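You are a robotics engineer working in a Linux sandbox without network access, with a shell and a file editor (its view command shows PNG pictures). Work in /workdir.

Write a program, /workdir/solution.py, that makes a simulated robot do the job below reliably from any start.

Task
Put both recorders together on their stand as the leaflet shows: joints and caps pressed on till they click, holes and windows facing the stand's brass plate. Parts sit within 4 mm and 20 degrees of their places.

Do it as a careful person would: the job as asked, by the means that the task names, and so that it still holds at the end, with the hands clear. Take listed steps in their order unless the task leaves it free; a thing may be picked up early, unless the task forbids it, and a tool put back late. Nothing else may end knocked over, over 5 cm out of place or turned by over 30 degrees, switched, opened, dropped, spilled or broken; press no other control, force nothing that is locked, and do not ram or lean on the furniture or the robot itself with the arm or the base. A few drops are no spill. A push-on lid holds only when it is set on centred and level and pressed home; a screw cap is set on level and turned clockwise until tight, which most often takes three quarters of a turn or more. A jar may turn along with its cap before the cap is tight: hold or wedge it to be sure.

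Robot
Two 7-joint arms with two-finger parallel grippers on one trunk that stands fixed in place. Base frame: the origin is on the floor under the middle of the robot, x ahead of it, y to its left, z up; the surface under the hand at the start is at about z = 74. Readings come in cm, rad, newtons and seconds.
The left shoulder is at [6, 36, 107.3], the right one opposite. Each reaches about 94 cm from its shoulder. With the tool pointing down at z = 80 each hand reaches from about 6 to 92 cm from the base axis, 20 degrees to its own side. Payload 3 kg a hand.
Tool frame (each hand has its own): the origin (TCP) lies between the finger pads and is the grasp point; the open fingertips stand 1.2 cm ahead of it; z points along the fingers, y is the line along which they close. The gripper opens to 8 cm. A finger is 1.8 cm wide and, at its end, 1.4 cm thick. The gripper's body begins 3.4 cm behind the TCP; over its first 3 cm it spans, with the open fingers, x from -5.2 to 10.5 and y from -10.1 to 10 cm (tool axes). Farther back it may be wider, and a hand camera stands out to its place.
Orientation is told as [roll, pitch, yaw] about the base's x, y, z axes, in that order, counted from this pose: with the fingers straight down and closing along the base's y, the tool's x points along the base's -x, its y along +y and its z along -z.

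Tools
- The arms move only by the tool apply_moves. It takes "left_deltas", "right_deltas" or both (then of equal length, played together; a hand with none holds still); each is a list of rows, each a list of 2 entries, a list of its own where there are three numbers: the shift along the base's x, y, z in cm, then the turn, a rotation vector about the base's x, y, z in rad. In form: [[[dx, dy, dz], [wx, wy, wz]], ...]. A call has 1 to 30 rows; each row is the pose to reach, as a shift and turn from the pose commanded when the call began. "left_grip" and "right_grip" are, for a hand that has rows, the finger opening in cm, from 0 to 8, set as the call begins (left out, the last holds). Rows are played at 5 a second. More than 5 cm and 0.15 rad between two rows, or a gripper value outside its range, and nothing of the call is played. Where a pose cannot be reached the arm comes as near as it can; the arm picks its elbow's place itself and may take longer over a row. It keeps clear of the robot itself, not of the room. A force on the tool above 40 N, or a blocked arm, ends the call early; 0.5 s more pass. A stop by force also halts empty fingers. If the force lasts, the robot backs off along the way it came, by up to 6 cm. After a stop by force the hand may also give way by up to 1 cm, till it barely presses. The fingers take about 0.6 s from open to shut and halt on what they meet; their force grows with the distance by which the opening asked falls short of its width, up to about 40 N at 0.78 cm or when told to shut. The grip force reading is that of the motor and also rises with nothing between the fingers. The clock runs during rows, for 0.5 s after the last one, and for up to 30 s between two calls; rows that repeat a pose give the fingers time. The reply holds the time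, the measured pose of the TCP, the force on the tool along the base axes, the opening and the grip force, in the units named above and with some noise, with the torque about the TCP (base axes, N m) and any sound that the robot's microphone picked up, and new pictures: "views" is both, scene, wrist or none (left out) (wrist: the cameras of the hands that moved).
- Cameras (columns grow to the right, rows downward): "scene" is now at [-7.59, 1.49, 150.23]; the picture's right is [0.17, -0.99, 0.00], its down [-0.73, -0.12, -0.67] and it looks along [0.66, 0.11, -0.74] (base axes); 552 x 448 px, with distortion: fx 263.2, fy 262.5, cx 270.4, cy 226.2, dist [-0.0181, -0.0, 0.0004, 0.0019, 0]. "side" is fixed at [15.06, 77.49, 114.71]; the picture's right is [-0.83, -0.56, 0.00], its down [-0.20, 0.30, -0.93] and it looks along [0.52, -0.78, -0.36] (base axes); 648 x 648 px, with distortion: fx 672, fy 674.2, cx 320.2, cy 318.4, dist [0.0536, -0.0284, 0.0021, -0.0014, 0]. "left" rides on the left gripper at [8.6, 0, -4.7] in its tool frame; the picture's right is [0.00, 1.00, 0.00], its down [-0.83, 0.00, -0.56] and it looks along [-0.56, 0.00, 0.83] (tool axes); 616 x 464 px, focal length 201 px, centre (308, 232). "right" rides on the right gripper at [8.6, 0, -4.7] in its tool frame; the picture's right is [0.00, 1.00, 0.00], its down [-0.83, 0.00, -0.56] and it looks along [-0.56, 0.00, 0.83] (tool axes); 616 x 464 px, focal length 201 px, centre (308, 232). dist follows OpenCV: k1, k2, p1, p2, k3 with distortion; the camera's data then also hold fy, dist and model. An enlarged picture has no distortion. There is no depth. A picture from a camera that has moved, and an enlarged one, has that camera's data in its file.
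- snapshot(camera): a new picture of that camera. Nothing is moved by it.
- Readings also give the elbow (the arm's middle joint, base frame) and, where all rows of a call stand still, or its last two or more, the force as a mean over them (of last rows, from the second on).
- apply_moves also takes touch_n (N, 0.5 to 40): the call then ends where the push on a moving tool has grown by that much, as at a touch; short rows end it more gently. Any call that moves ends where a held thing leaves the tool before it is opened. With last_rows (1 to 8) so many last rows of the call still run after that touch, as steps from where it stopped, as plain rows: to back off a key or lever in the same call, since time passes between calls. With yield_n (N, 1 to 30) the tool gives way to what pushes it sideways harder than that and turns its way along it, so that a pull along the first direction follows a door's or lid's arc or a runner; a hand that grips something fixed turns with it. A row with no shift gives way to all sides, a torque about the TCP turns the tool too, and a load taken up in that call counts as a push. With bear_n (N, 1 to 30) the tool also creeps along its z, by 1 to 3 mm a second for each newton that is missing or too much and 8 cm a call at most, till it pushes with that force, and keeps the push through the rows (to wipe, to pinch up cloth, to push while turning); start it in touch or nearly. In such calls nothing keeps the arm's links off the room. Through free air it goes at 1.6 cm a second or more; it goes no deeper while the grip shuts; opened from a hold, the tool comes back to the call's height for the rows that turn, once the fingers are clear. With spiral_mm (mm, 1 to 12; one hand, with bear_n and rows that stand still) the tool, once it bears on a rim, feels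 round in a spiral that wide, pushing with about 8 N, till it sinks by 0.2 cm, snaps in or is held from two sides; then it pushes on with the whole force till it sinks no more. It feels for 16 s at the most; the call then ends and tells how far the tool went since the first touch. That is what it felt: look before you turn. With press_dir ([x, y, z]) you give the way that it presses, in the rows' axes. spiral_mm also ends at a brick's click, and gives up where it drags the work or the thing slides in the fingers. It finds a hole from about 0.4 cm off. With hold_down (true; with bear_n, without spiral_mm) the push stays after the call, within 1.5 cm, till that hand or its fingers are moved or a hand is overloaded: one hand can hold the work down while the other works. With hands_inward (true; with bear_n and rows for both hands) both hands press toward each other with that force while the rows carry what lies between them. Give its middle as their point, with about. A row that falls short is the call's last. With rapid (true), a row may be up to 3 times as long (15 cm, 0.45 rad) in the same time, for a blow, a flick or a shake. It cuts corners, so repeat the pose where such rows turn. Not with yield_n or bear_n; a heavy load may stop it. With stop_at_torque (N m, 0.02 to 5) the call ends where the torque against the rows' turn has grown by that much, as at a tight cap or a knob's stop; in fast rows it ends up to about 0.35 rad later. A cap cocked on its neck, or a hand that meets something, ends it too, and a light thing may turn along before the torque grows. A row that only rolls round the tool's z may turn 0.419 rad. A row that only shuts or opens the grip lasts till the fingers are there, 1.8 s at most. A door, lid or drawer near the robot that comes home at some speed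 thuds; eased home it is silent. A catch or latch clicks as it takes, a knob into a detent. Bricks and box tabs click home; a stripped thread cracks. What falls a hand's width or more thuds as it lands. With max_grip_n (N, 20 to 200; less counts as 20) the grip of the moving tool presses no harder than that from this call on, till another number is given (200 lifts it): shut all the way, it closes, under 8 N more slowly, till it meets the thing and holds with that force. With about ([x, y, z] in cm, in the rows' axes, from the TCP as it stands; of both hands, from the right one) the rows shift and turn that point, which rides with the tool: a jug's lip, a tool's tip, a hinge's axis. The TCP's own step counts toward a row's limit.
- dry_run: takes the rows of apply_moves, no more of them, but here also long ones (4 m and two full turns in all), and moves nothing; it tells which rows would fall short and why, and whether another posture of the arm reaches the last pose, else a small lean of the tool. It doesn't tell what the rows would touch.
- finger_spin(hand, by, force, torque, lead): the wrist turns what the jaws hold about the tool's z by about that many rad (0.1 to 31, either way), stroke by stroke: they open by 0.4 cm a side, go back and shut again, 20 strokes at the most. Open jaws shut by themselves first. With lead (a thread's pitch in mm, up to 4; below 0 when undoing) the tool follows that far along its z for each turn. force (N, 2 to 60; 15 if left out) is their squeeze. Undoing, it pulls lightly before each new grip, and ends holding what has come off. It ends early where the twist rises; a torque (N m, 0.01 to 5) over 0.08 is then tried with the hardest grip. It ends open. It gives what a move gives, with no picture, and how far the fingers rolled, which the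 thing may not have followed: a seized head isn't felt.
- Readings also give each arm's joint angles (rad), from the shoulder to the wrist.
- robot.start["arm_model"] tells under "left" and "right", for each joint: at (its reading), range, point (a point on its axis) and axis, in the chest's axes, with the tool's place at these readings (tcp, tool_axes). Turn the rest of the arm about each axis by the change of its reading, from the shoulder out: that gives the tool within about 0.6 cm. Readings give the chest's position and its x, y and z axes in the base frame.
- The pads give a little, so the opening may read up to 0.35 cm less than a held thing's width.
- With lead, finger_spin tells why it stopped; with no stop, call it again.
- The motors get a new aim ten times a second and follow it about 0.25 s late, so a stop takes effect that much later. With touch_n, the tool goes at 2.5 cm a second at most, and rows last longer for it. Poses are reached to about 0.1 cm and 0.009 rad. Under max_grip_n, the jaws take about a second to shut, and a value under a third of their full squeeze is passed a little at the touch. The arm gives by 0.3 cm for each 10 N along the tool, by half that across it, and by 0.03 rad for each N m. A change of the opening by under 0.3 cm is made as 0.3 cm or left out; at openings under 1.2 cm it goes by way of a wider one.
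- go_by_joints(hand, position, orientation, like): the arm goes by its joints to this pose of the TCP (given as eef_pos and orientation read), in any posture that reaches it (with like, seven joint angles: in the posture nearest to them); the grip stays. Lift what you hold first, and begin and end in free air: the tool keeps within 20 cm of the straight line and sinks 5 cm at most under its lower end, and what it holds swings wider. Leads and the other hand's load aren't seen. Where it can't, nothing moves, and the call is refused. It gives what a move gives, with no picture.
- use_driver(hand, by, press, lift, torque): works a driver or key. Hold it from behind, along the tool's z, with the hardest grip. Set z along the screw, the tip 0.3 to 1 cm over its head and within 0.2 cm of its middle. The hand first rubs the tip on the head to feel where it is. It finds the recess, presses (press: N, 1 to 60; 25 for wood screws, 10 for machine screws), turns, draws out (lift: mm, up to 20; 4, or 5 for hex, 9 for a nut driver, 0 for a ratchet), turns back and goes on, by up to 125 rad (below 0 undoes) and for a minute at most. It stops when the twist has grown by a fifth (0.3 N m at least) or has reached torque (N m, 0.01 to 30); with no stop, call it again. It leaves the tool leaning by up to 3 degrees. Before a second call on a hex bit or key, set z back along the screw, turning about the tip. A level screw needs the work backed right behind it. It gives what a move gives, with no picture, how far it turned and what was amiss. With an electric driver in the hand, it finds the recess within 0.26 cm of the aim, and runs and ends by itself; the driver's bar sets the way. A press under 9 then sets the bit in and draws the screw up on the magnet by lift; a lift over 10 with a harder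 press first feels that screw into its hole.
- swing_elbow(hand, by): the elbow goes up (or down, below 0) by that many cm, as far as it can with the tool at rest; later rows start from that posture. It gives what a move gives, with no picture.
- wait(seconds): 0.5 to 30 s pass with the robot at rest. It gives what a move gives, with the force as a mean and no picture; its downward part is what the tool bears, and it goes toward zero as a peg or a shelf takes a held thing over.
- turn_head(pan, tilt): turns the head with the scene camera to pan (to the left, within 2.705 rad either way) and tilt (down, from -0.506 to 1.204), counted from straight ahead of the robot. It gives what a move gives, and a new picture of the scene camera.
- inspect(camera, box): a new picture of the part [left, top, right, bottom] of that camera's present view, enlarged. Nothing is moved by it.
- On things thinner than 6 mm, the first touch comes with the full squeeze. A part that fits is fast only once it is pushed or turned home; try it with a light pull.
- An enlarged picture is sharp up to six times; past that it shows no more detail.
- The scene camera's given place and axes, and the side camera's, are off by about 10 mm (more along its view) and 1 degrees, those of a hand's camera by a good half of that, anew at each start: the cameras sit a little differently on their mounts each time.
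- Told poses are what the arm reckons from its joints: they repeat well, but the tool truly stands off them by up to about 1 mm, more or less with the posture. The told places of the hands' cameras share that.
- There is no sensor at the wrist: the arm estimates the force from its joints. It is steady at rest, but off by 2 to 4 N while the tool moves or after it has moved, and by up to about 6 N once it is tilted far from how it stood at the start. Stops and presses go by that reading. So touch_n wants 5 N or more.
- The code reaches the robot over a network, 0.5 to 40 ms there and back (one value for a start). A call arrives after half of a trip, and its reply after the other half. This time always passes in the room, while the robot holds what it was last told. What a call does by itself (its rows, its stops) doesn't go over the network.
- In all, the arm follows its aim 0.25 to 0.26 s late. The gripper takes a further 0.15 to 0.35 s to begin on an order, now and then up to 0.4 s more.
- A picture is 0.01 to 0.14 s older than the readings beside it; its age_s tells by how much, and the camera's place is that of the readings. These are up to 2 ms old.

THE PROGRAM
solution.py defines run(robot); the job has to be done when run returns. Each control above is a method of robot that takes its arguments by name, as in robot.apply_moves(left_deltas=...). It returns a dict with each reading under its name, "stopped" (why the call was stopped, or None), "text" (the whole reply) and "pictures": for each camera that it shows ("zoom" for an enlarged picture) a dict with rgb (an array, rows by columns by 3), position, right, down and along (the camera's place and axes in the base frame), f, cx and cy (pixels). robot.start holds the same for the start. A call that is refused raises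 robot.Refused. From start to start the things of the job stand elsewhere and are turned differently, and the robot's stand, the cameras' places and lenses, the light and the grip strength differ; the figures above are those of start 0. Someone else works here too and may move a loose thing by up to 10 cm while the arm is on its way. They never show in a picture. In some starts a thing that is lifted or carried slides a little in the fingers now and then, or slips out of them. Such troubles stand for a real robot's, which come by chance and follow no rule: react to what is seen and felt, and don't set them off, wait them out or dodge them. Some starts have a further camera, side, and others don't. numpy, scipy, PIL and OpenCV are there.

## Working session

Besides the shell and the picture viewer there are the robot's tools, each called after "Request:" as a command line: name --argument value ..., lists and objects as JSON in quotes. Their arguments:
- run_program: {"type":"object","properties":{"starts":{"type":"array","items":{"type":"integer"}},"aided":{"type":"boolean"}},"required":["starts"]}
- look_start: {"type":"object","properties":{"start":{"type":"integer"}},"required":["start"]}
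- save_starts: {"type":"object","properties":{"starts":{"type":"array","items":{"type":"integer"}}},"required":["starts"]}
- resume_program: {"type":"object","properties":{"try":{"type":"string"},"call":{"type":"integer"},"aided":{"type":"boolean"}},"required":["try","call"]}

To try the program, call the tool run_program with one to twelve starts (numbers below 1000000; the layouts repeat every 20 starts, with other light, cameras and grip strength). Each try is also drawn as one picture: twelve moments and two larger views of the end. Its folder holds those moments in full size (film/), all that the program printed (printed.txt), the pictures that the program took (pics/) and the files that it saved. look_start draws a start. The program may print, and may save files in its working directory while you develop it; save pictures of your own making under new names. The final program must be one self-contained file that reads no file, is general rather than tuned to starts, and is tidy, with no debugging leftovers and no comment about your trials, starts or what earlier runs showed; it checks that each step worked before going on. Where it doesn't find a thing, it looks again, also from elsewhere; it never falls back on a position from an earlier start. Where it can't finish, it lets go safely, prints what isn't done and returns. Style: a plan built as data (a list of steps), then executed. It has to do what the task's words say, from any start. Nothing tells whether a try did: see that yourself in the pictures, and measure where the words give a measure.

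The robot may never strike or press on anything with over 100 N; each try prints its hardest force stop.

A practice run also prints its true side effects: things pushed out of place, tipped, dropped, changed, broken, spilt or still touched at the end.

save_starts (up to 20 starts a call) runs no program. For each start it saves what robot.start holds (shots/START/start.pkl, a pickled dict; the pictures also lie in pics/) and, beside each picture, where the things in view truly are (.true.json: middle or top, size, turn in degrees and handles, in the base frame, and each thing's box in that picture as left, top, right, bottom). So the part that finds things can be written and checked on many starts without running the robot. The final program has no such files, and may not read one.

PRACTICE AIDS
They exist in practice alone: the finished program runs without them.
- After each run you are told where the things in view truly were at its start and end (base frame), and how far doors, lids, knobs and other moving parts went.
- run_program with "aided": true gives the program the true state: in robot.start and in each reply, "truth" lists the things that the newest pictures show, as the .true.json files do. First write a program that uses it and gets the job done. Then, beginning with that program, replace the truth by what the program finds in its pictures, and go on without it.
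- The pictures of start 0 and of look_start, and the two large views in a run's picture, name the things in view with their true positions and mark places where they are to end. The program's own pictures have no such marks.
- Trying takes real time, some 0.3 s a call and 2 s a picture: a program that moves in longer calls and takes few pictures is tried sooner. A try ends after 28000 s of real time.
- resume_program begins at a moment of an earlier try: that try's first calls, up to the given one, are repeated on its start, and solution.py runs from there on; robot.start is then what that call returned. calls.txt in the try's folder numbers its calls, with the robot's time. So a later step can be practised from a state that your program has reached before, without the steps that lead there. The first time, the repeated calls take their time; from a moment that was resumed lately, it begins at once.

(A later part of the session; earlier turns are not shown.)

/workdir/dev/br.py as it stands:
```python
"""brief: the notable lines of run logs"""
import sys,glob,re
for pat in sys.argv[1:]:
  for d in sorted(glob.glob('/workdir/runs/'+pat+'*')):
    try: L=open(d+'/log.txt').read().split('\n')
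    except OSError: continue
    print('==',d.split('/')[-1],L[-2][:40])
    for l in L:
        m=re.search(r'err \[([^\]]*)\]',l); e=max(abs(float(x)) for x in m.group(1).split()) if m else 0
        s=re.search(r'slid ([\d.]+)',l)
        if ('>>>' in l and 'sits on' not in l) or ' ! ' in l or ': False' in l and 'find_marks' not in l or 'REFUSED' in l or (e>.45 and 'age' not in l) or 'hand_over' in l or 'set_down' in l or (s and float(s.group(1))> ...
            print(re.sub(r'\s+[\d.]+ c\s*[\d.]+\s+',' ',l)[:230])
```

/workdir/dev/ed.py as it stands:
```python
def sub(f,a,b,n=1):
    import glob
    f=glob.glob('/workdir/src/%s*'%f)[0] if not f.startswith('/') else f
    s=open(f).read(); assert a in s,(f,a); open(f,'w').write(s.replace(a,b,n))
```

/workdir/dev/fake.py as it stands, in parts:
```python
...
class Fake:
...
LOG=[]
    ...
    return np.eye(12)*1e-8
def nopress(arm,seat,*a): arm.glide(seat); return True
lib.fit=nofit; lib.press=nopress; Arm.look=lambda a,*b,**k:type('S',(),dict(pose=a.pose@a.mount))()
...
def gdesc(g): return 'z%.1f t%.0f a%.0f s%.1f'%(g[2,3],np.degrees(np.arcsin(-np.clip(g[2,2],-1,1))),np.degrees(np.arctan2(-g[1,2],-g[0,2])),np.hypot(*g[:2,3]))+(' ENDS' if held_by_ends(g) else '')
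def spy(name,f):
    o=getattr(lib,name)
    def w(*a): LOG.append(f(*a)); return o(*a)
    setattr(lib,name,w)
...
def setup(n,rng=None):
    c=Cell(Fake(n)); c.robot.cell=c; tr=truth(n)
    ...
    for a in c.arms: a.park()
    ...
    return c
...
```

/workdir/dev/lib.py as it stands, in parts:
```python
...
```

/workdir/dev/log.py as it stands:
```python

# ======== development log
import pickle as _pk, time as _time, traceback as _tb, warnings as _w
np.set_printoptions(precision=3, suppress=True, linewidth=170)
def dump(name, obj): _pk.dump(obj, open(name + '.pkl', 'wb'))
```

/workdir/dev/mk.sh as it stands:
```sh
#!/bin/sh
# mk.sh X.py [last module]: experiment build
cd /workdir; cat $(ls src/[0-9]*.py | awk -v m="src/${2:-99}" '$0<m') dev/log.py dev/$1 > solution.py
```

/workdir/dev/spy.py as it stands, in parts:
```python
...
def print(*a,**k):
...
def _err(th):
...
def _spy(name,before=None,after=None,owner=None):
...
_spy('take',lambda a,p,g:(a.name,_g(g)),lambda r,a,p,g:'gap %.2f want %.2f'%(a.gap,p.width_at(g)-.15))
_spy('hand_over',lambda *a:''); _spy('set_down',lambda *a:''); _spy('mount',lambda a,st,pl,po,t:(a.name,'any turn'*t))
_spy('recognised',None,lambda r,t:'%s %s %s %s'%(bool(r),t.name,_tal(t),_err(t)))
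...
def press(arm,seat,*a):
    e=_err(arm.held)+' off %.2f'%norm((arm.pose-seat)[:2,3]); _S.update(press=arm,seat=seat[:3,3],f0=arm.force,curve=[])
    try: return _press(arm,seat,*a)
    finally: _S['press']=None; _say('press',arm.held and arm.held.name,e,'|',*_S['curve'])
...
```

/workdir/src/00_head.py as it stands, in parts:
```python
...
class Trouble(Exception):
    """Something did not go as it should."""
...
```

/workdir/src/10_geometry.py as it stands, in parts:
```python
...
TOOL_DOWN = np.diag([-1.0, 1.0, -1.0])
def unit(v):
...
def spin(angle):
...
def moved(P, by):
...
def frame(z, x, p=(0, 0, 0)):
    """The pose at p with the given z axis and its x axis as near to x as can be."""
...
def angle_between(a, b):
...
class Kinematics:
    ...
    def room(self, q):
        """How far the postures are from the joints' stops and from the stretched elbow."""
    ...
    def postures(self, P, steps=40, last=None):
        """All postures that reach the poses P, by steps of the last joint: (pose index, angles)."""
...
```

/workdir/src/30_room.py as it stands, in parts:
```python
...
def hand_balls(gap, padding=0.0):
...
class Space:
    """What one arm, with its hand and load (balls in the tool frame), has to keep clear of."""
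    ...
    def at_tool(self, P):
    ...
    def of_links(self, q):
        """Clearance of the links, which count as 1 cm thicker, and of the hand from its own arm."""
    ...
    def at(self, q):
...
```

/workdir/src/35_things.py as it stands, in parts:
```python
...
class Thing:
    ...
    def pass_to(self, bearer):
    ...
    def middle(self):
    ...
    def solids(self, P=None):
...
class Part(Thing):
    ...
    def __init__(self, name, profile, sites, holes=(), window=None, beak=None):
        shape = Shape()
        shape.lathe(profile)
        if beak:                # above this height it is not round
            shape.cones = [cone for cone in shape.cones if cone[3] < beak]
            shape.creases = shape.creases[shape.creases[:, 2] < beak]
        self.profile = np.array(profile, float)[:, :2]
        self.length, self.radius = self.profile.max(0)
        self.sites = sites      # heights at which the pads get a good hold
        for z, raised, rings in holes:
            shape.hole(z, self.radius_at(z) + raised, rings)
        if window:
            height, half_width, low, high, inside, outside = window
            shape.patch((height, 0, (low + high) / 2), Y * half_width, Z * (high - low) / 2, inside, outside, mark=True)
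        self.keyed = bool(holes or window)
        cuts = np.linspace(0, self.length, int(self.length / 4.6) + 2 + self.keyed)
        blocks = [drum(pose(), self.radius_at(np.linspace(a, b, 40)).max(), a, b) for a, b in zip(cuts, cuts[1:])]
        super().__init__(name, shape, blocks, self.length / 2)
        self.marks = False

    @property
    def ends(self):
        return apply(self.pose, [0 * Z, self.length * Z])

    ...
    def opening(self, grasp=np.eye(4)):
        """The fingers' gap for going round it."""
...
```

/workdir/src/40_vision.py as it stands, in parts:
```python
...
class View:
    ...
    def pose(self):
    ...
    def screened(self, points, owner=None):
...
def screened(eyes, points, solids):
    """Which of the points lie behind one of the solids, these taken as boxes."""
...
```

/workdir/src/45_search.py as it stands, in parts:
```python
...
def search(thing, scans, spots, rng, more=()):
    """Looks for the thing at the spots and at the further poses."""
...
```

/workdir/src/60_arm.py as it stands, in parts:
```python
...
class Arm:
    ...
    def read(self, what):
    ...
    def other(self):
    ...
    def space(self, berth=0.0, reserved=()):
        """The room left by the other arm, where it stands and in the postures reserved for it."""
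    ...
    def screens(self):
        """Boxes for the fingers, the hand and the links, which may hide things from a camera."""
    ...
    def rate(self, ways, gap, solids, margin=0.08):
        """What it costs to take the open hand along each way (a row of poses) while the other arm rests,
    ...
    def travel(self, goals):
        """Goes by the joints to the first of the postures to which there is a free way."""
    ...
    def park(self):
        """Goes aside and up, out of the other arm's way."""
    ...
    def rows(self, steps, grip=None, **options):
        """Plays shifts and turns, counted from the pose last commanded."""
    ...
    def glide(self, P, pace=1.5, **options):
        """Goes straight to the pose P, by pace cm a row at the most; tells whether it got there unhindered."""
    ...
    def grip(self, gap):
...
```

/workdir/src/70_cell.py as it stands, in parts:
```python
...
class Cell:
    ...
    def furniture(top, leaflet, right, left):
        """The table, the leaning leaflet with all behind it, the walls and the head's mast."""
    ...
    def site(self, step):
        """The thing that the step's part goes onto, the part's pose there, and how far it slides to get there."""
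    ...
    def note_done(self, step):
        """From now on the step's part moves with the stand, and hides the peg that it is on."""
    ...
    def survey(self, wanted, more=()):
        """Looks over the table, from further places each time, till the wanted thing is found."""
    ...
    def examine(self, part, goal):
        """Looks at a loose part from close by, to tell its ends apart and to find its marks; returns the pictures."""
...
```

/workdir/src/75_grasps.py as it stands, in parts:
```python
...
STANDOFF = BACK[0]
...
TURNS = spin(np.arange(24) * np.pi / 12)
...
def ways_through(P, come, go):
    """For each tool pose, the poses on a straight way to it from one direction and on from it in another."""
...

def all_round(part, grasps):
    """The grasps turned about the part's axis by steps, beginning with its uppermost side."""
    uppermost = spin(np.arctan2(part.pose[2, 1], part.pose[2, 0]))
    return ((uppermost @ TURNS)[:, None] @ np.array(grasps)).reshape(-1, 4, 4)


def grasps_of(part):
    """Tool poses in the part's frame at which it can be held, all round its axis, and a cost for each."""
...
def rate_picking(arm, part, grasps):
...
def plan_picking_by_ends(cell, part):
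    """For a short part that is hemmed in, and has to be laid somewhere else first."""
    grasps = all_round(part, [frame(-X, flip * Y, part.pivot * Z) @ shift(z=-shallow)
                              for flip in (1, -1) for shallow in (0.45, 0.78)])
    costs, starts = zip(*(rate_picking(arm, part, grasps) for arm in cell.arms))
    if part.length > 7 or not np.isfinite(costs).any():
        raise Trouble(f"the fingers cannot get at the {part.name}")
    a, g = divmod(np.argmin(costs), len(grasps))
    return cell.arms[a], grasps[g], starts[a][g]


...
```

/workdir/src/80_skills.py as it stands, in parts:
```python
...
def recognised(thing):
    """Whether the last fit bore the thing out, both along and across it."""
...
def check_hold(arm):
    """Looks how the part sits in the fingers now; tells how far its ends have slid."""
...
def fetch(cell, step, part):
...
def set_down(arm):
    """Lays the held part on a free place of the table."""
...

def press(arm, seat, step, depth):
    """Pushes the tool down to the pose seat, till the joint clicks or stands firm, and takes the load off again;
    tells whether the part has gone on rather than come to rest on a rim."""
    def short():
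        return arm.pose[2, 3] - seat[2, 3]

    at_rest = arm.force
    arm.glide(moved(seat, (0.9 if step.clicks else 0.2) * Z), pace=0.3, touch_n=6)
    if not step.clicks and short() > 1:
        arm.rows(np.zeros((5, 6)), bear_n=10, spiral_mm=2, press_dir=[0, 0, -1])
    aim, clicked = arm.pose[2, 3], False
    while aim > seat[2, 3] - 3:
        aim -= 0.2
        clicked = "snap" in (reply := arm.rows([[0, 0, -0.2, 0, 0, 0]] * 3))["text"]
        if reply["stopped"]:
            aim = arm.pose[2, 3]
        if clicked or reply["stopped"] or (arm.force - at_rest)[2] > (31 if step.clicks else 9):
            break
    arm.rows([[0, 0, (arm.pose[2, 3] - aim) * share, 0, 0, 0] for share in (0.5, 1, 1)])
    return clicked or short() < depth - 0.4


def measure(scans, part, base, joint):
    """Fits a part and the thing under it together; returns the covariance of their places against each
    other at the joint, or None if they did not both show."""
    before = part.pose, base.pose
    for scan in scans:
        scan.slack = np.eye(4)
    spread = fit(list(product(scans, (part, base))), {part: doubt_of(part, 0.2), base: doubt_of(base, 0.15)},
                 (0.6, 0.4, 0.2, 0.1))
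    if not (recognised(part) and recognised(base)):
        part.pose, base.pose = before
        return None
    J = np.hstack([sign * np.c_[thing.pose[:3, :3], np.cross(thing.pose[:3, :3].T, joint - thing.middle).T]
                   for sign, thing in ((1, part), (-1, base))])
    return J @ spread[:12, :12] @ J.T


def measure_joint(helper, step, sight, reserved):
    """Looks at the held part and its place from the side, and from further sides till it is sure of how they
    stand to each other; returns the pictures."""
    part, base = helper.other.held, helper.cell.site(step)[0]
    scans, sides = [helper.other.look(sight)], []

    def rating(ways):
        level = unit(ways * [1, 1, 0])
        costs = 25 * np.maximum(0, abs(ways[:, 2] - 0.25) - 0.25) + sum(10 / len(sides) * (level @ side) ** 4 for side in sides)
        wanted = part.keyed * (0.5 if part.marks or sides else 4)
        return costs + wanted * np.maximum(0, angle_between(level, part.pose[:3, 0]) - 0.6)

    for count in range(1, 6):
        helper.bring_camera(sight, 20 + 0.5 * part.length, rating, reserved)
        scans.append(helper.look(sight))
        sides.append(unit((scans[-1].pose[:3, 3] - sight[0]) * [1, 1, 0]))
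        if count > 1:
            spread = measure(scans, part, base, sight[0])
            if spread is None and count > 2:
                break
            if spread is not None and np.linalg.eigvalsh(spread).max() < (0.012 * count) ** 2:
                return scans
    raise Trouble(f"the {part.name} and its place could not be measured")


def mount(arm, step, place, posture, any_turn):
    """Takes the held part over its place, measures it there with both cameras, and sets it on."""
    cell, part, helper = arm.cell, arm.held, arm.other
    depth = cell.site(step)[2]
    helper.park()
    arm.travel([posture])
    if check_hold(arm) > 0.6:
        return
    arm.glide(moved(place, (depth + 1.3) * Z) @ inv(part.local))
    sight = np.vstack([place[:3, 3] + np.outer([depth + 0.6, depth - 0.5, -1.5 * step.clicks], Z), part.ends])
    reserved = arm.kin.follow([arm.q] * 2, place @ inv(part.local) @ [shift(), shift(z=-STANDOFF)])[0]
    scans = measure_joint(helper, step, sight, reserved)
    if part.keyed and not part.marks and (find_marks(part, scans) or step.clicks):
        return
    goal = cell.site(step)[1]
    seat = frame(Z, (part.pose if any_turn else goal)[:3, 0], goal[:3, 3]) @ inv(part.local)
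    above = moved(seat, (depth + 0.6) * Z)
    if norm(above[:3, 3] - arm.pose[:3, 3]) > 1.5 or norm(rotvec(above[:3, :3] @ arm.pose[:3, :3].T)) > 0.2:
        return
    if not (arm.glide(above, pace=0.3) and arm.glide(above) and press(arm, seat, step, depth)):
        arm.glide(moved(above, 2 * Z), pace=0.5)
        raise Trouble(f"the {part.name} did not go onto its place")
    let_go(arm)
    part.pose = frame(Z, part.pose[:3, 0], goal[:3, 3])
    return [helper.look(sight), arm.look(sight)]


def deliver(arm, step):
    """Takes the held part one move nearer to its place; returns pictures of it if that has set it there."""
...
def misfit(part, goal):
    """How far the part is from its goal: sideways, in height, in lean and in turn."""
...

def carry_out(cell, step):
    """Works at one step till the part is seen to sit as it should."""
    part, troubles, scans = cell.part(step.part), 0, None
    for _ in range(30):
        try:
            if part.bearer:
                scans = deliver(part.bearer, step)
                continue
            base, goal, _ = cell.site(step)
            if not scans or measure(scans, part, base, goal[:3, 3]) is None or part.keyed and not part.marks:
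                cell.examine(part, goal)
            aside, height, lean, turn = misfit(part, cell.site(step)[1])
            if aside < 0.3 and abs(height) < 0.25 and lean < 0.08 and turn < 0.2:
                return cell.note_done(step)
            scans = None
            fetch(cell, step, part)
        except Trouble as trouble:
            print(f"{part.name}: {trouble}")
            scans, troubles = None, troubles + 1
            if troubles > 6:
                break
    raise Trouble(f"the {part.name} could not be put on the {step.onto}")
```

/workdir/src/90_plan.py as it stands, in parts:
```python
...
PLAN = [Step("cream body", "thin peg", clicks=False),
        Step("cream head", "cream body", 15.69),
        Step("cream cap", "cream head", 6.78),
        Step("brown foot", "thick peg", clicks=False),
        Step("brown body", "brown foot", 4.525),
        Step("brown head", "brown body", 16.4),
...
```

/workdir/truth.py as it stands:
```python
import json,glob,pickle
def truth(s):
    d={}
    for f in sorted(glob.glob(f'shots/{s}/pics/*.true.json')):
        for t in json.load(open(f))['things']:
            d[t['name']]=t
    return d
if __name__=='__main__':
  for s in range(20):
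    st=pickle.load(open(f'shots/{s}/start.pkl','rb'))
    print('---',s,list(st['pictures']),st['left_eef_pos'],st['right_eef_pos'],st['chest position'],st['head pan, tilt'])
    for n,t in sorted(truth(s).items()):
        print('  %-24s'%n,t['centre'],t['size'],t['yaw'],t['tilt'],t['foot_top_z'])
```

```bash
cd /workdir/dev; cat > e1.py <<'E'
from ed import sub
sub('60','''        rng, points = self.cell.rng, np.atleast_2d(points)
        ways = unit(rng.normal(size=(5000, 3)))
        eyes = points.mean(0) + ways * distance * rng.uniform(0.95, 1.25, (5000, 1))
''','''        space = self.space(2.5, reserved)
        self.travel(q for stretch in (1, 1, 1.3, 1.7)
                    for q in islice(self.lookouts(np.atleast_2d(points), distance * stretch, rating, space), 0, 80, 40))

    def lookouts(self, points, distance, rating, space):
        """Free postures in which the camera faces the points from about that distance, the best first."""
        rng = self.cell.rng
        ways = unit(rng.normal(size=(5000, 3)))
        eyes = points.mean(0) + ways * distance * rng.uniform(0.95, 1.25, (5000, 1))
''')
sub('60','''        space = self.space(2.5, reserved)
        free = space.at_tool(poses) > 2.5''','''        free = space.at_tool(poses) > 2.5''')
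sub('60','''        clear = (one for some in np.array_split(q, len(q) // 300 + 1) if len(some)
                 for one in some[(space.of_links(some) > 1) & (self.kin.room(some) > 0.1)])
        self.travel(islice(clear, 0, 200, 40))
''','''        for first in range(0, len(q), 300):
            some = q[first:first + 300]
            yield from some[(space.of_links(some) > 1) & (self.kin.room(some) > 0.1)]
''')
sub('75','''< 0.15] = np.inf
    return costs, starts''','''< 0.15] = np.inf
    return costs + 4 * np.maximum(0, P[:, 1, 2] * arm.side) ** 2, starts''')
sub('75','''"""Costs of setting the part on its goal with each grasp, and the postures above it."""''','''"""Costs of setting the part on its goal with each grasp, and the postures above it; to reach round
    from the far side is dear, as it shuts out the other hand's camera."""''')
E
python e1.py; cat > f4.py <<'E'
from fake import *
import traceback
def synth(n):
    rng=np.random.default_rng(n); c=setup(n%20,rng)
    if n>=20:
        d=np.array([rng.uniform(59,77),rng.uniform(-10,10),74])-c.middle
        for t in c.things: t.pose=moved(t.pose,d)
        c.stand.pose=c.stand.pose@spin(rng.uniform(0,7))
        x,y,_=c.middle=c.middle+d; c.room=c.furniture(74,x+16.3,y-63,y+75)
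    c.rng=rng
    return c
VIEW=[]
omj=lib.measure_joint
def mj(h,step,sight,res):
    sc=omj(h,step,sight,res); w=[s.pose[:3,3]-sight[0] for s in sc[1:]]
    el=[np.degrees(np.arcsin(unit(v)[2])) for v in w]; sep=np.degrees(angle_between(*[v*[1,1,0] for v in w[:2]]))
    hid=[int(screened(s.pose[:3,3],sight[:1]+1.8*unit(v),h.cell.solids()+h.other.screens())[0]) for s,v in zip(sc[1:],w)]
    if max(el)>45 or not 35<sep<145 or max(map(norm,w))>42 or any(hid): LOG.append('VIEW el %s sep %d d %s hid %s'%(np.round(el),sep,np.round([norm(v) for v in w]),hid))
    return sc
lib.measure_joint=mj
if __name__=='__main__':
  for n in map(int,sys.argv[1:]):
    c=synth(n); T=time.time(); out=[]
    for st,part in zip(PLAN,c.parts):
      LOG.clear(); t0=time.time()
      try: lib.carry_out(c,st)
      except Trouble as e: out.append('  !! %s'%e); part.bearer=None; part.pose=c.site(st)[1]; part.pass_to(c.stand)
      if len(LOG)>2 or time.time()-t0>8: out.append('  %-10s '%part.name+', '.join(l if l[:4]!='take' else l[:6]+'E'*('ENDS' in l) for l in LOG)+' t %.1f'%(time.time()-t0))
    print('layout',n,np.round(c.middle[:2]),'yaw %d'%np.degrees(np.arctan2(c.stand.pose[1,0],c.stand.pose[0,0])),'calls',c.robot.n,'t %d'%(time.time()-T),*out,sep=' ;' ,flush=True)
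E
export OMP_NUM_THREADS=1 OPENBLAS_NUM_THREADS=1; (python f4.py $(seq 0 2 18) > /tmp/a.txt 2>&1 & python f4.py $(seq 1 2 19) > /tmp/b.txt 2>&1; wait); cat /tmp/a.txt /tmp/b.txt
```

```text
layout ;0 ;[63.  9.] ;yaw -55 ;calls ;182 ;t 14 ;  cream head take l, mount, VIEW el [24. 31.] sep 34 d [27. 29.] hid [0, 0] t 2.0
layout ;2 ;[77. -1.] ;yaw -16 ;calls ;183 ;t 15 ;  brown body take l, take r, mount t 4.4 ;  brown head take l, mount, VIEW el [ 3. 42.] sep 17 d [31. 29.] hid [0, 0] t 1.8
layout ;4 ;[69.  1.] ;yaw 122 ;calls ;280 ;t 28 ;  cream body take r, mount*, take r, mount t 4.6 ;  cream head take r, take l, mount t 5.0 ;  brown foot take l, mount*, take r, mount t 3.5 ;  brown body take l, take r, mount t 4.2 ;  brown head take l, take r, mount t 4.2 ;  brown cap  take r, take l, mount t 5.5
layout ;6 ;[ 59. -10.] ;yaw -23 ;calls ;176 ;t 13 ;  brown foot take l, take r, mount t 3.0
layout ;8 ;[69.  5.] ;yaw -81 ;calls ;177 ;t 12
layout ;10 ;[75. -5.] ;yaw -128 ;calls ;190 ;t 12 ;  cream head take r, mount, VIEW el [32. 30.] sep 32 d [27. 26.] hid [0, 0] t 1.7 ;  cream cap  take r, take l, mount t 3.7
layout ;12 ;[ 75. -10.] ;yaw 19 ;calls ;193 ;t 13 ;  brown body take l, take r, mount t 3.7
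layout ;14 ;[63.  8.] ;yaw -157 ;calls ;183 ;t 13 ;  brown foot take r, take l, mount t 3.2
layout ;16 ;[66.  4.] ;yaw 4 ;calls ;198 ;t 18 ;  brown body take l, take r, mount t 4.2 ;  brown head take l, take r, mount t 5.1
layout ;18 ;[66. -6.] ;yaw -155 ;calls ;183 ;t 21 ;  cream head take r, take l, mount t 8.6
layout ;1 ;[74.  4.] ;yaw 33 ;calls ;251 ;t 24 ;  cream body take r, mount*, take l, mount t 4.1 ;  cream head take r, take l, mount t 5.3 ;  brown body take l, take r, mount t 4.8 ;  brown head take l, take r, mount t 4.1
layout ;3 ;[60.  5.] ;yaw 0 ;calls ;196 ;t 18 ;  cream cap  take rE, SETDOWN, take r, mount t 2.8 ;  brown foot take l, mount, VIEW el [23. 15.] sep 29 d [28. 25.] hid [0, 0] t 1.5
layout ;5 ;[75.  1.] ;yaw -14 ;calls ;188 ;t 16 ;  brown body take l, take r, mount t 4.5
brown head: the right arm finds no free way
layout ;7 ;[61.  8.] ;yaw 6 ;calls ;190 ;t 23 ;  brown body take l, mount, VIEW el [20. 24.] sep 112 d [30. 49.] hid [0, 0] t 7.9 ;  brown head take l, mount, mount t 6.1
layout ;9 ;[68.  0.] ;yaw -19 ;calls ;176 ;t 12 ;  brown body take l, mount, VIEW el [28. 24.] sep 18 d [35. 32.] hid [0, 0] t 2.3
layout ;11 ;[69. -5.] ;yaw -40 ;calls ;187 ;t 12 ;  brown foot take l, take r, mount t 3.2 ;  brown head take l, mount, VIEW el [ 6. 21.] sep 30 d [32. 29.] hid [0, 0] t 1.6
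layout ;13 ;[74.  3.] ;yaw 114 ;calls ;239 ;t 21 ;  cream body take r, mount*, take l, mount t 3.7 ;  cream head take r, take l, mount t 4.7 ;  brown foot take l, mount, VIEW el [ 4. 14.] sep 32 d [27. 27.] hid [0, 0] t 2.0 ;  brown body take l, take r, mount t 4.0 ;  brown head take l, take r, mount t 3.8
layout ;15 ;[70. -7.] ;yaw 92 ;calls ;238 ;t 23 ;  cream body take r, mount*, take r, mount t 4.6 ;  cream head take r, take l, mount t 5.1 ;  brown body take l, take r, mount t 3.8 ;  brown head take l, take r, mount t 4.1
layout ;17 ;[66.  2.] ;yaw -20 ;calls ;200 ;t 16 ;  brown foot take l, mount*, take r, mount t 4.0 ;  brown body take l, mount, VIEW el [32.  3.] sep 53 d [37. 46.] hid [0, 0] t 2.8 ;  brown head take l, mount, VIEW el [33.  7.] sep 20 d [31. 30.] hid [0, 0] t 2.2
layout ;19 ;[61. -1.] ;yaw 146 ;calls ;188 ;t 17 ;  cream body take r, mount*, take r, mount t 4.7
```

```bash
cd /workdir; grep -h ' press ' runs/017*/log.txt runs/016*/log.txt | grep -v 'foot\|cream body' | sed 's/.*press //' | cut -c1-200 | head -30; cat runs/017*102*/printed.txt | head; ls runs | tail -20
```

```text
cream head err [-0.04 -0.05  0.11] tilt 0/0 yaw 0 | 0.94:3 0.87:4 0.66:4 0.61:6 0.53:8 0.46:11 0.13:12! 0.12:2
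cream cap err [-0.07 -0.1   0.17] tilt 0/0 | 0.90:-2 0.70:-1 0.51:-1 0.31:-0 0.12:0 0.04:3 0.03:6 0.01:9 -0.07:10 -0.08:13 -0.09:16 -0.12:18 -0.19:18 -0.41:18 -0.67:19! -0.67:1
cream head err [-0.02 -0.09  0.02] tilt 0/0 yaw -1 | 1.01:4 0.90:6 0.84:7 0.64:6 0.61:9 0.58:11 0.53:13 0.48:16 0.40:17 0.04:15! 0.03:3
cream cap err [-0.03 -0.05  0.02] tilt 0/0 | 0.85:2 0.67:1 0.47:1 0.28:1 0.11:1 0.02:3 0.01:6 0.00:9 -0.02:11 -0.09:13! -0.08:1
brown body err [-0.07 -0.07  0.14] tilt 0/0 yaw -0 | 1.03:4 0.92:6 0.67:5 0.62:9 0.57:12 0.50:14 0.43:17 0.07:14! 0.07:6
brown head err [-0.03 -0.1   0.17] tilt 0/0 yaw -0 | 1.09:5 0.91:5 0.69:5 0.62:8 0.54:11 0.49:13 0.44:16 0.18:16 0.03:16! 0.03:5
brown cap err [0.04 0.   0.03] tilt 0/1 | 0.86:2 0.65:2 0.47:1 0.28:1 0.09:3 0.09:5 0.08:9 0.06:12 0.05:15 0.03:18 -0.04:21! -0.03:2
cream head err [-0.02 -0.11  0.07] tilt 0/1 yaw 0 | 1.02:2 0.95:5 0.82:7 0.65:7 0.61:9 0.51:13 0.48:16 0.43:18 0.04:15! 0.04:4
cream cap err [ 0.04 -0.08  0.  ] tilt 0/0 | 0.85:1 0.69:1 0.45:1 0.27:1 0.09:1 0.04:4 0.01:7 0.00:11 -0.02:14 -0.14:17! -0.13:1
brown body err [-0.02 -0.06 -0.15] tilt 0/1 yaw -5 | 0.96:4 0.87:5 0.63:5 0.55:9 0.46:12 0.38:15 -0.00:10! -0.00:5
brown head err [-0.    0.02 -0.04] tilt 0/0 yaw -4 | 1.64:0S 1.63:6 1.63:11 1.63:16 1.64:1
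brown head err [-0.03 -0.04  0.01] tilt 0/0 yaw 2 | 1.79:1S 1.78:7 1.77:13 1.81:2
brown head err [-0.07  0.    0.05] tilt 0/0 yaw 2 | 1.81:1S 1.80:7 1.80:12 1.81:1
brown head err [-0.04 -0.04 -0.02] tilt 0/0 yaw 2 | 1.74:0S 1.73:6 1.71:11 1.75:0
brown head err [-0.1 -0.1 -0. ] tilt 0/1 yaw -2 | 1.05:2S 1.04:6 0.79:7 0.65:7 0.58:10 0.51:13 0.43:17 0.38:19 0.08:17! 0.08:1
brown cap err [0.02 0.02 0.05] tilt 0/0 | 0.93:1 0.72:2 0.52:1 0.30:2 0.11:2 0.04:5 0.03:8 0.02:13 0.01:17 -0.16:19! -0.14:4
cream head err [-0.1  -0.1   0.24] tilt 0/1 yaw 0 | 1.21:1S 1.19:4 1.18:8 0.97:9 0.92:13 0.93:1
cream head err [-0.03 -0.04  0.06] tilt 0/0 yaw 1 | 0.95:2 0.87:5 0.80:7 0.62:6 0.57:10 0.52:13 0.48:14 0.42:18 0.38:20 0.03:18! -0.01:3
cream cap err [ 0.02 -0.06 -0.02] tilt 0/0 | 0.94:0 0.76:1 0.54:0 0.32:1 0.14:2 0.04:4 0.04:8 0.03:11 0.02:14 0.01:17 -0.09:20! -0.09:1
brown body err [ 0.06 -0.1   0.06] tilt 0/0 yaw -0 | 1.00:3 0.93:6 0.66:6 0.61:8 0.54:10 0.48:12 0.15:10! 0.15:-0
brown head err [ 0.05 -0.04 -0.  ] tilt 0/0 yaw -1 | 1.13:4 1.01:7 0.76:6 0.63:8 0.55:10 0.47:11 0.39:13 0.34:17 0.05:19 -0.09:19! -0.09:6
brown cap err [ 0.   -0.03  0.01] tilt 0/0 | 0.93:0 0.75:-0 0.53:-1 0.34:-1 0.15:-0 0.09:2 0.08:7 0.07:10 0.05:14 -0.05:19! -0.05:0
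cream head err [-0.07  0.01 -0.04] tilt 0/0 yaw -0 | 0.95:4 0.84:5 0.65:5 0.55:8 0.48:10 0.41:12 0.04:10! 0.04:4
cream cap err [-0.06 -0.01 -0.06] tilt 0/0 | 0.93:-1 0.72:-1 0.53:-1 0.33:-1 0.12:-0 0.07:2 0.05:6 0.01:11 -0.10:14! -0.09:-0
brown body err [-0.06 -0.02  0.05] tilt 0/0 yaw -1 | 0.96:3 0.84:6 0.69:6 0.61:9 0.50:12 0.46:15 0.37:17 0.09:16! 0.09:2
brown head err [-0.06 -0.01 -0.02] tilt 0/0 yaw 1 | 0.99:0S 0.97:6 0.79:5 0.63:6 0.50:10 0.41:14 0.33:17 0.28:22 -0.05:16! -0.04:0
brown cap err [ 0.05  0.   -0.07] tilt 0/0 | 0.87:1 0.67:1 0.48:1 0.26:1 0.07:1 0.05:6 0.05:10 0.01:14 -0.10:18! -0.10:0
from [-3.2  0.1  4.2] err [-0.03  0.03 -0.05] tilt 0/0 yaw 1
from [-3.2 -0.2  4.6] err [-0.01  0.01  0.07] tilt 0/0 yaw 0
from [-4.2 -0.7 -0.3] err [ 0.06 -0.02  0.01] tilt 0/0
The cream body sits on the thin peg.
The cream head sits on the cream body.
The cream cap sits on the cream head.
The brown foot sits on the thick peg.
The brown body sits on the brown foot.
The brown head sits on the brown body.
brown cap: the brown cap is not where it was
brown cap: the brown cap is not where it was
The brown cap sits on the brown head.
014_start31
014_start32
014_start33
014_start34
015_start20
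015_start35
015_start36
015_start37
015_start38
015_start39
016_start0
017_start101
017_start102
017_start103
017_start104
017_start105
017_start106
018_start105
019_start103
020_start105
```

```bash
cd /workdir; grep -n -A22 'CREAM CAP' runs/017_start101/log.txt | cut -c1-190; head -5 runs/017_start101/calls.txt | cut -c1-200; ls runs/017_start101
```

```text
93: 185  264.3 c 19.8  carry_out CREAM CAP
94- 185  264.3 c 19.8   examine cream cap
95- 193  278.4 c 20.2    settle: True cream cap [190, 193] 38/38 52/64 0/0 col 1.00 err [ 0.07 -0.03  0.13] tilt 94/91
96- 193  278.4 c 20.2   misfit: aside 16.00 height -23.85 lean 1.637 turn 0.00
97- 195  282.9 c 21.3   take ('right', 'z1.4 t-0 a0 s0.4')
98- 197  283.9 c 21.4    recognised: True cream cap 18/18 41/48 0/0 err [ 0.01 -0.05  0.1 ] tilt 95/91
99- 199  285.4 c 21.4    recognised: True cream cap 18/18 25/30 0/0 err [-0.08 -0.01  0.09] tilt 95/91
100- 201  289.5 c 21.4   take: gap 2.18 want 2.09
101- 203  291.9 c 21.4   recognised: True cream cap 5/5 46/46 0/0 err [-0.05  0.    0.05] tilt 92/91
102- 203  291.9 c 21.4   check_hold: slid 0.16 z1.4 t4 a0 s0.4
103- 203  291.9 c 21.5   mount ('right', 'any turn')
104- 207  297.7 c 21.5    recognised: True cream cap 11/11 46/46 0/0 err [-0.03 -0.07  0.08] tilt 0/1
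105- 207  297.7 c 21.5    check_hold: slid 0.01 z1.4 t4 a0 s0.4
106- 215  306.6 c 21.9    recognised: True cream cap 19/19 57/57 0/0 err [-0.09 -0.1   0.21] tilt 1/0
107- 215  306.6 c 21.9    recognised: True cream head 119/135 61/67 0/0 err [-0.03 -0.16  0.16] tilt 0/0 yaw 1
108- 215  306.6 c 21.9    measure: True [209, 212, 215]
109- 233  327.9 c 22.0    press cream cap err [-0.07 -0.1   0.17] tilt 0/0 | 0.90:-2 0.70:-1 0.51:-1 0.31:-0 0.12:0 0.04:3 0.03:6 0.01:9 -0.07:10 -0.08:13 -0.09:16 -0.12:18 -0.19:18 -0.41:18
110- 237  332.0 c 22.1   recognised: True cream cap 11/11 18/18 0/0 err [-0.1  -0.05  0.15] tilt 1/1
111- 237  332.0 c 22.1   recognised: True cream head 49/58 33/34 0/0 err [-0.11 -0.12  0.08] tilt 1/1 yaw 1
112- 237  332.0 c 22.1   measure: True [236, 237]
113- 237  332.0 c 22.1   misfit: aside 0.03 height -0.11 lean 0.012 turn 0.00
114- 237  332.0 c 22.1  >>> The cream cap sits on the cream head.
115- 237  332.0 c 22.1  carry_out BROWN FOOT
1 1.7 s go_by_joints
2 3.9 s go_by_joints
3 4.8 s apply_moves
4 6.9 s apply_moves
5 6.9 s inspect
calls.txt
film
film.png
log.txt
pics
pics.pkl
printed.txt
solution.py
```

```bash
cd /workdir/dev; cat > e1.py <<'E'
from ed import sub
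sub('75','costs + 4 * np.maximum(0, P[:, 1, 2]','costs + 8 * np.maximum(0, P[:, 1, 2]')
s=open('../src/80_skills.py').read()
a=s.index('def press('); b=s.index('def measure(')
s=s[:a]+'''def press(arm, seat, step, depth):
    """Pushes the tool down to the pose seat, till the joint clicks or stands firm, and takes the load off again;
    tells whether a joint has been pressed home."""
    def short():
        return arm.pose[2, 3] - seat[2, 3]

    at_rest = arm.force
    arm.glide(moved(seat, (0.9 if step.clicks else 0.2) * Z), pace=0.3, touch_n=6)
    if not step.clicks and short() > 1:
        arm.rows(np.zeros((5, 6)), bear_n=10, spiral_mm=2, press_dir=[0, 0, -1])
    aim, clicked, firm = arm.pose[2, 3], False, False
    while short() > -0.8 and aim > seat[2, 3] - 3 and not (clicked or firm):
        reply = arm.rows([[0, 0, -0.2, 0, 0, 0]] * 3)
        aim = arm.pose[2, 3] if reply["stopped"] else aim - 0.2
        enough = 9 if not step.clicks else 14 if short() > depth - 0.3 else 31
        clicked, firm = "snap" in reply["text"], reply["stopped"] or (arm.force - at_rest)[2] > enough
    arm.rows([[0, 0, (arm.pose[2, 3] - aim) * share, 0, 0, 0] for share in (0.5, 1, 1)])
    return step.clicks and (clicked or firm and not arm.held and short() < 0.3)


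def push_home(cell, step, part):
    """Presses a part that is in its joint but has not clicked, from above with the shut fingers."""
    _, goal, depth = cell.site(step)
    tips = [pose(TOOL_DOWN, 1.2 * Z), frame(X, Z, 0.9 * Z)]
    seats = moved((TURNS[:, None] @ tips).reshape(-1, 4, 4), at(goal, part.length * Z))
    arm, seat, posture = cheapest(cell, seats, [arm.rate(ways_through(seats, Z, Z), 0, cell.solids(part)) for arm in cell.arms],
                                  f"the top of the {part.name}")
    arm.other.park()
    arm.grip(0)
    arm.travel([posture])
    part.home = press(arm, seat, step, depth)
    arm.glide(moved(seat, STANDOFF * Z))


'''+s[b:]
s=s.replace('''    if not (arm.glide(above, pace=0.3) and arm.glide(above) and press(arm, seat, step, depth)):
        arm.glide(moved(above, 2 * Z), pace=0.5)
        raise Trouble(f"the {part.name} did not go onto its place")
''','''    part.home = arm.glide(above, pace=0.3) and arm.glide(above) and press(arm, seat, step, depth)
    if not part.home:
        check_hold(arm)
        if part.pose[2, 3] > goal[2, 3] + depth - 0.4:
            arm.glide(moved(above, 2 * Z), pace=0.5)
            raise Trouble(f"the {part.name} did not go onto its place")
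''')
s=s.replace('''                return scans
    raise Trouble(f"the {part.name} and its place could not be measured")''','''                return scans
    if not recognised(base):
        helper.cell.survey(helper.cell.stand)
    raise Trouble(f"the {part.name} and its place could not be measured")''')
a=s.index('def carry_out(')
s=s[:a]+'''def attend_to(cell, step, part, scans):
    """Looks at a part that no hand holds; tells whether it sits as it should, else presses it home or picks it up."""
    base, goal, depth = cell.site(step)
    if not scans or measure(scans, part, base, goal[:3, 3]) is None or part.keyed and not part.marks:
        scans = cell.examine(part, goal)
        if misfit(part, goal)[0] < 1.5:
            measure(scans, part, base, goal[:3, 3])
    aside, height, lean, turn = misfit(part, cell.site(step)[1])
    if not (step.clicks and aside < 1 and -1 < height < depth - 0.3):
        if aside < 0.3 and abs(height) < 0.25 and lean < 0.08 and turn < 0.2:
            return True
        fetch(cell, step, part)
    elif not part.home:
        push_home(cell, step, part)
    elif aside < 0.3 and abs(height) < 0.35 and lean < 0.08 and turn < 0.3:
        return True
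    else:
        raise Trouble(f"the {part.name} does not sit as it should")
    return False


def carry_out(cell, step):
    """Works at one step till the part is seen to sit as it should; a hold that keeps failing is given up."""
    part, scans, troubles = cell.part(step.part), None, []
    for _ in range(40):
        try:
            if part.bearer:
                scans = set_down(part.bearer) if troubles[-3:] == [part.bearer] * 3 else deliver(part.bearer, step)
            elif attend_to(cell, step, part, scans):
                return cell.note_done(step)
            else:
                scans, troubles = None, troubles + [None] * bool(troubles)
        except Trouble as trouble:
            print(f"{part.name}: {trouble}")
            scans, troubles = None, troubles + [part.bearer]
            if len(troubles) > 14:
                break
    raise Trouble(f"the {part.name} could not be put on the {step.onto}")


'''
open('../src/80_skills.py','w').write(s)
sub('35','''        self.marks = False

    @property
    def ends''','''        self.marks = False
        self.home = False       # whether it has been pressed home in its joint

    @property
    def ends''')
sub('75','''    costs, starts = zip(*(rate_picking(arm, part, grasps) for arm in cell.arms))
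    if part.length > 7 or not np.isfinite(costs).any():
        raise Trouble(f"the fingers cannot get at the {part.name}")
    a, g = divmod(np.argmin(costs), len(grasps))
    return cell.arms[a], grasps[g], starts[a][g]
''','''    grasps = grasps if part.length < 7 else grasps[:0]
    return cheapest(cell, grasps, [rate_picking(arm, part, grasps) for arm in cell.arms], f"the {part.name}")
''')
sub('75','''def all_round(''','''def cheapest(cell, options, ratings, what):
    """From each arm's costs and postures for the options: the best arm, option and posture."""
    costs, starts = zip(*ratings)
    if not np.isfinite(costs).any():
        raise Trouble(f"the fingers cannot get at {what}")
    a, k = divmod(np.argmin(costs), len(options))
    return cell.arms[a], options[k], starts[a][k]


def all_round(''')
E
python e1.py; grep -n "plan_picking_by_ends" -A8 ../src/75_grasps.py | head -30; cat ../runs/017_start106/printed.txt | tail -3
```

```text
118:def plan_picking_by_ends(cell, part):
119-    """For a short part that is hemmed in, and has to be laid somewhere else first."""
120-    grasps = all_round(part, [frame(-X, flip * Y, part.pivot * Z) @ shift(z=-shallow)
121-                              for flip in (1, -1) for shallow in (0.45, 0.78)])
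122-    grasps = grasps if part.length < 7 else grasps[:0]
123-    return cheapest(cell, grasps, [rate_picking(arm, part, grasps) for arm in cell.arms], f"the {part.name}")
124-
125-
126-def plan_picking(cell, part, goal, loose_fit):
--
132:        return plan_picking_by_ends(cell, part)
133-    options = [(picking.min() + 100, picking.argmin())]
134-
135-    def weigh_placing(any_turn, extra):
136-        placing = np.array([placing_costs(arm, part, goal, grasps, costs < picking.min() + 8, any_turn)
137-                            for arm, costs in zip(cell.arms, picking)])
138-        total = picking + placing + 4 * (placing > EASY) + extra
139-        options.append((total.min(), total.argmin()))
140-
The brown body sits on the brown foot.
The brown head sits on the brown body.
The brown cap sits on the brown head.
```

```bash
cd /workdir/dev; cat > e1.py <<'E'
from ed import sub
sub('75','''    grasps = grasps if part.length < 7 else grasps[:0]
    return cheapest(cell, grasps, [rate_picking(arm, part, grasps) for arm in cell.arms], f"the {part.name}")
''','''    ratings = [rate_picking(arm, part, grasps) if part.length < 7 else ([np.inf], None) for arm in cell.arms]
    return cheapest(cell, grasps, ratings, f"the {part.name}")
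''')
s=open('../src/80_skills.py').read()
a=s.index('def carry_out(')
s=s[:a]+'''def carry_out(cell, step):
    """Works at one step till the part is seen to sit as it should; a hold that keeps failing is given up."""
    part, scans, troubles, with_this_hold = cell.part(step.part), None, 0, 0
    for _ in range(40):
        try:
            if part.bearer:
                scans = deliver(part.bearer, step) if with_this_hold < 3 else set_down(part.bearer)
            elif attend_to(cell, step, part, scans):
                return cell.note_done(step)
            else:
                scans, with_this_hold = None, 0
        except Trouble as trouble:
            print(f"{part.name}: {trouble}")
            scans, troubles, with_this_hold = None, troubles + 1, with_this_hold + bool(part.bearer)
            if troubles > 10:
                break
    raise Trouble(f"the {part.name} could not be put on the {step.onto}")


'''
open('../src/80_skills.py','w').write(s)
sub('/workdir/dev/fake.py','def nopress(arm,seat,*a): arm.glide(seat); return True','def nopress(arm,seat,step,*a): arm.glide(seat); return step.clicks')
sub('/workdir/dev/spy.py',"e=_err(arm.held)+","e=(_err(arm.held) if arm.held else 'PUSH')+")
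sub('/workdir/dev/spy.py',"_spy('hand_over',lambda *a:'');","_spy('hand_over',lambda *a:''); _spy('push_home',lambda *a:'');")
sub('/workdir/dev/br.py',"'hand_over' in l or","'push_home' in l or 'survey' in l or")
sub('/workdir/dev/f4.py',"print('layout',n,np.round(c.middle[:2]),'yaw %d'%np.degrees(np.arctan2(c.stand.pose[1,0],c.stand.pose[0,0])),'calls',c.robot.n,'t %d'%(time.time()-T),*out,sep=' ;' ,flush=True)","print('layout',n,np.round(c.middle[:2]),'yaw %d'%np.degrees(np.arctan2(c.stand.pose[1,0],c.stand.pose[0,0])),'calls',c.robot.n,'t %d'%(time.time()-T),*[o for o in out if re.search('VIEW|!!|SETD|mount, mount',o)],flush=True)")
sub('/workdir/dev/f4.py','import traceback','import traceback,re')
sub('/workdir/dev/f4.py','not 35<sep<145','not 15<sep<165')
E
python e1.py; export OMP_NUM_THREADS=1 OPENBLAS_NUM_THREADS=1; (python f4.py 7 $(seq 20 2 50) > /tmp/a.txt 2>&1 & python f4.py 17 $(seq 21 2 51) > /tmp/b.txt 2>&1; wait); cat /tmp/a.txt /tmp/b.txt
```

```text
layout 7 [61.  8.] yaw 6 calls 199 t 20
layout 20 [67. -8.] yaw 154 calls 202 t 20
layout 22 [63. -8.] yaw -114 calls 173 t 14
layout 24 [66.  1.] yaw -34 calls 180 t 16
layout 26 [63. -9.] yaw -97 calls 219 t 17
layout 28 [75.  5.] yaw -68 calls 172 t 14
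layout 30 [67. -8.] yaw 109 calls 274 t 29
layout 32 [69. -2.] yaw 148 calls 208 t 19
layout 34 [75. -5.] yaw 104 calls 251 t 25
layout 36 [66.  8.] yaw 165 calls 188 t 17
layout 38 [63.  4.] yaw 99 calls 236 t 25
layout 40 [71.  9.] yaw -31 calls 186 t 16
layout 42 [67.  7.] yaw -96 calls 176 t 12
layout 44 [64. -2.] yaw 150 calls 204 t 19
layout 46 [60. -5.] yaw -133 calls 173 t 13
layout 48 [70.  0.] yaw -162 calls 212 t 21
layout 50 [74.  1.] yaw -97 calls 233 t 18   brown foot take l, SETDOWN, take l, mount*, take l, mount t 5.3
layout 17 [66.  2.] yaw -20 calls 218 t 19
layout 21 [70.  4.] yaw 68 calls 234 t 25
brown foot: the fingers cannot get at the brown foot
brown foot: the fingers cannot get at the brown foot
brown foot: the fingers cannot get at the brown foot
brown foot: the fingers cannot get at the brown foot
brown foot: the fingers cannot get at the brown foot
brown foot: the fingers cannot get at the brown foot
brown foot: the fingers cannot get at the brown foot
brown foot: the fingers cannot get at the brown foot
brown foot: the fingers cannot get at the brown foot
brown foot: the fingers cannot get at the brown foot
brown foot: the fingers cannot get at the brown foot
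layout 23 [71. -7.] yaw 45 calls 230 t 31   cream cap  take rE, SETDOWN, take r, mount t 3.2   !! the brown foot could not be put on the thick peg
layout 25 [59. -6.] yaw 133 calls 169 t 18
layout 27 [65. -8.] yaw 135 calls 206 t 21
layout 29 [68.  0.] yaw 87 calls 245 t 24
layout 31 [60.  3.] yaw 149 calls 215 t 18
layout 33 [69.  8.] yaw -144 calls 160 t 14   cream body take r, mount, VIEW el [25. 34.] sep 55 d [32. 47.] hid [0, 0] t 2.6
layout 35 [67.  9.] yaw 111 calls 235 t 25
layout 37 [71. -9.] yaw -98 calls 196 t 14
layout 39 [69. -7.] yaw -91 calls 165 t 12
layout 41 [73. -7.] yaw 4 calls 180 t 15
layout 43 [ 60. -10.] yaw -23 calls 206 t 14   cream cap  take rE, SETDOWN, take r, mount t 2.9
layout 45 [69.  5.] yaw -48 calls 170 t 13
layout 47 [73. -1.] yaw 47 calls 230 t 25
layout 49 [70. -2.] yaw -128 calls 172 t 13
brown foot: the fingers cannot get at the brown foot
brown foot: the fingers cannot get at the brown foot
brown foot: the fingers cannot get at the brown foot
brown foot: the fingers cannot get at the brown foot
brown foot: the fingers cannot get at the brown foot
brown foot: the fingers cannot get at the brown foot
brown foot: the fingers cannot get at the brown foot
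brown foot: the fingers cannot get at the brown foot
brown foot: the fingers cannot get at the brown foot
brown foot: the fingers cannot get at the brown foot
brown foot: the fingers cannot get at the brown foot
layout 51 [65. -5.] yaw 49 calls 172 t 23   !! the brown foot could not be put on the thick peg
```

```bash
cd /workdir/dev; cat > f5.py <<'E'
from f4 import *
for n,k in ((23,3),(51,3),(10,2),(3,2)):
    c=synth(n); p=c.parts[k]
    for st,q in list(zip(PLAN,c.parts))[:k]: q.pose=c.site(st)[1]; c.note_done(st)
    print(n,p.name,p.middle,p.pose[:3,2],'mid',c.middle,'stand',c.stand.middle,[(q.name,np.round(q.middle-p.middle,1),np.round(q.pose[:3,2],2)) for q in c.parts if q is not p and norm(q.middle-p.middle)<13])
    g,f=grasps_of(p); P=p.pose@g
    for arm in c.arms:
        sp=Space(arm.kin,hand_balls(p.opening(),.4),c.solids(p),None)
        W=ways_through(P,-P[:,:3,2],Z); r=sp.at_tool(W).min(1); ok=np.argsort(-r)[:8]
        print(arm.name,(r>.08).sum(),np.sort(r)[-5:],np.isfinite(rate_picking(arm,p,g)[0]).sum(),[ (gdesc(g[i]),np.round(P[i,:3,2],1),len(arm.kin.postures(P[i])[1])) for i in ok[:4]])
E
python f5.py
```

```text
23 brown foot [77.196  4.623 75.4  ] [ 0.259  0.965 -0.035] mid [70.546 -7.427 74.   ] stand [70.396 -3.877 76.6  ] [('cream body', array([-3.9, -4.4,  9.6]), array([0., 0., 1.])), ('brown head', array([-3.7,  9.7,  1.3]), array([ 0.98, -0.21,  0.  ]))]
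left 2 [-0.195 -0.165  0.048  0.111  0.121] 0 [('z4.8 t-0 a82 s0.8', array([-0., -0., -1.]), 6), ('z4.8 t-0 a82 s0.4', array([-0., -0., -1.]), 6), ('z4.8 t-0 a67 s0.8', array([ 0.2, -0.1, -1. ]), 11), ('z4.8 t-0 a82 s0.0', array([-0., -0., -1.]), 6)]
right 2 [-0.195 -0.165  0.048  0.111  0.121] 0 [('z4.8 t-0 a82 s0.8', array([-0., -0., -1.]), 0), ('z4.8 t-0 a82 s0.4', array([-0., -0., -1.]), 0), ('z4.8 t-0 a67 s0.8', array([ 0.2, -0.1, -1. ]), 0), ('z4.8 t-0 a82 s0.0', array([-0., -0., -1.]), 0)]
51 brown foot [71.578  6.898 75.4  ] [ 0.052 -0.998 -0.035] mid [64.528 -4.902 74.   ] stand [65.878 -2.902 76.6  ] [('cream body', array([-3. , -5.5,  9.6]), array([0., 0., 1.])), ('brown head', array([-3.1,  9.3,  1.3]), array([ 1.  , -0.05,  0.  ]))]
left 0 [-0.842 -0.826 -0.788 -0.737 -0.687] 0 [('z2.1 t-30 a-33 s0.7', array([-0.2, -0.5, -0.9]), 8), ('z1.9 t-45 a-33 s0.6', array([-0.1, -0.7, -0.7]), 13), ('z2.2 t-45 a-33 s0.3', array([-0.1, -0.7, -0.7]), 13), ('z1.9 t-45 a-18 s0.6', array([ 0. , -0.7, -0.7]), 16)]
right 0 [-0.842 -0.826 -0.788 -0.737 -0.687] 0 [('z2.1 t-30 a-33 s0.7', array([-0.2, -0.5, -0.9]), 0), ('z1.9 t-45 a-33 s0.6', array([-0.1, -0.7, -0.7]), 0), ('z2.2 t-45 a-33 s0.3', array([-0.1, -0.7, -0.7]), 0), ('z1.9 t-45 a-18 s0.6', array([ 0. , -0.7, -0.7]), 0)]
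10 cream cap [ 85.2 -21.3  75.4] [ 0.414 -0.85  -0.326] mid [75.  -4.8 74. ] stand [69.6 -5.  76.6] [('brown cap', array([ -1.4, -10.3,   0.6]), array([-0.69,  0.72,  0.  ]))]
left 15 [0.427 0.429 0.577 0.606 0.871] 0 [('z-0.4 t-60 a-0 s0.4', array([ 0.3, -0.6, -0.8]), 0), ('z-0.3 t-45 a-0 s0.6', array([ 0.2, -0.4, -0.9]), 0), ('z-0.1 t-60 a-0 s0.2', array([ 0.3, -0.6, -0.8]), 0), ('z-0.3 t-45 a15 s0.6', array([ 0.4, -0.3, -0.9]), 0)]
right 15 [0.427 0.429 0.577 0.606 0.871] 3 [('z-0.4 t-60 a-0 s0.4', array([ 0.3, -0.6, -0.8]), 7), ('z-0.3 t-45 a-0 s0.6', array([ 0.2, -0.4, -0.9]), 6), ('z-0.1 t-60 a-0 s0.2', array([ 0.3, -0.6, -0.8]), 7), ('z-0.3 t-45 a15 s0.6', array([ 0.4, -0.3, -0.9]), 13)]
3 cream cap [ 70.  -20.8  75.7] [-0.358 -0.934  0.   ] mid [59.55  4.85 74.  ] stand [59.4  8.4 76.6] []
left 0 [0.032 0.032 0.032 0.032 0.032] 0 [('z0.3 t-0 a15 s0.8', array([ 0.2, -0.1, -1. ]), 0), ('z0.3 t-0 a15 s0.8', array([ 0.2, -0.1, -1. ]), 0), ('z2.3 t-0 a15 s0.8', array([ 0.2, -0.1, -1. ]), 0), ('z2.3 t-0 a15 s0.8', array([ 0.2, -0.1, -1. ]), 0)]
right 0 [0.032 0.032 0.032 0.032 0.032] 0 [('z0.3 t-0 a15 s0.8', array([ 0.2, -0.1, -1. ]), 19), ('z0.3 t-0 a15 s0.8', array([ 0.2, -0.1, -1. ]), 16), ('z2.3 t-0 a15 s0.8', array([ 0.2, -0.1, -1. ]), 10), ('z2.3 t-0 a15 s0.8', array([ 0.2, -0.1, -1. ]), 19)]
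```

```bash
cd /workdir; sh dev/mk.sh spy.py
```

```text
(no output)
```

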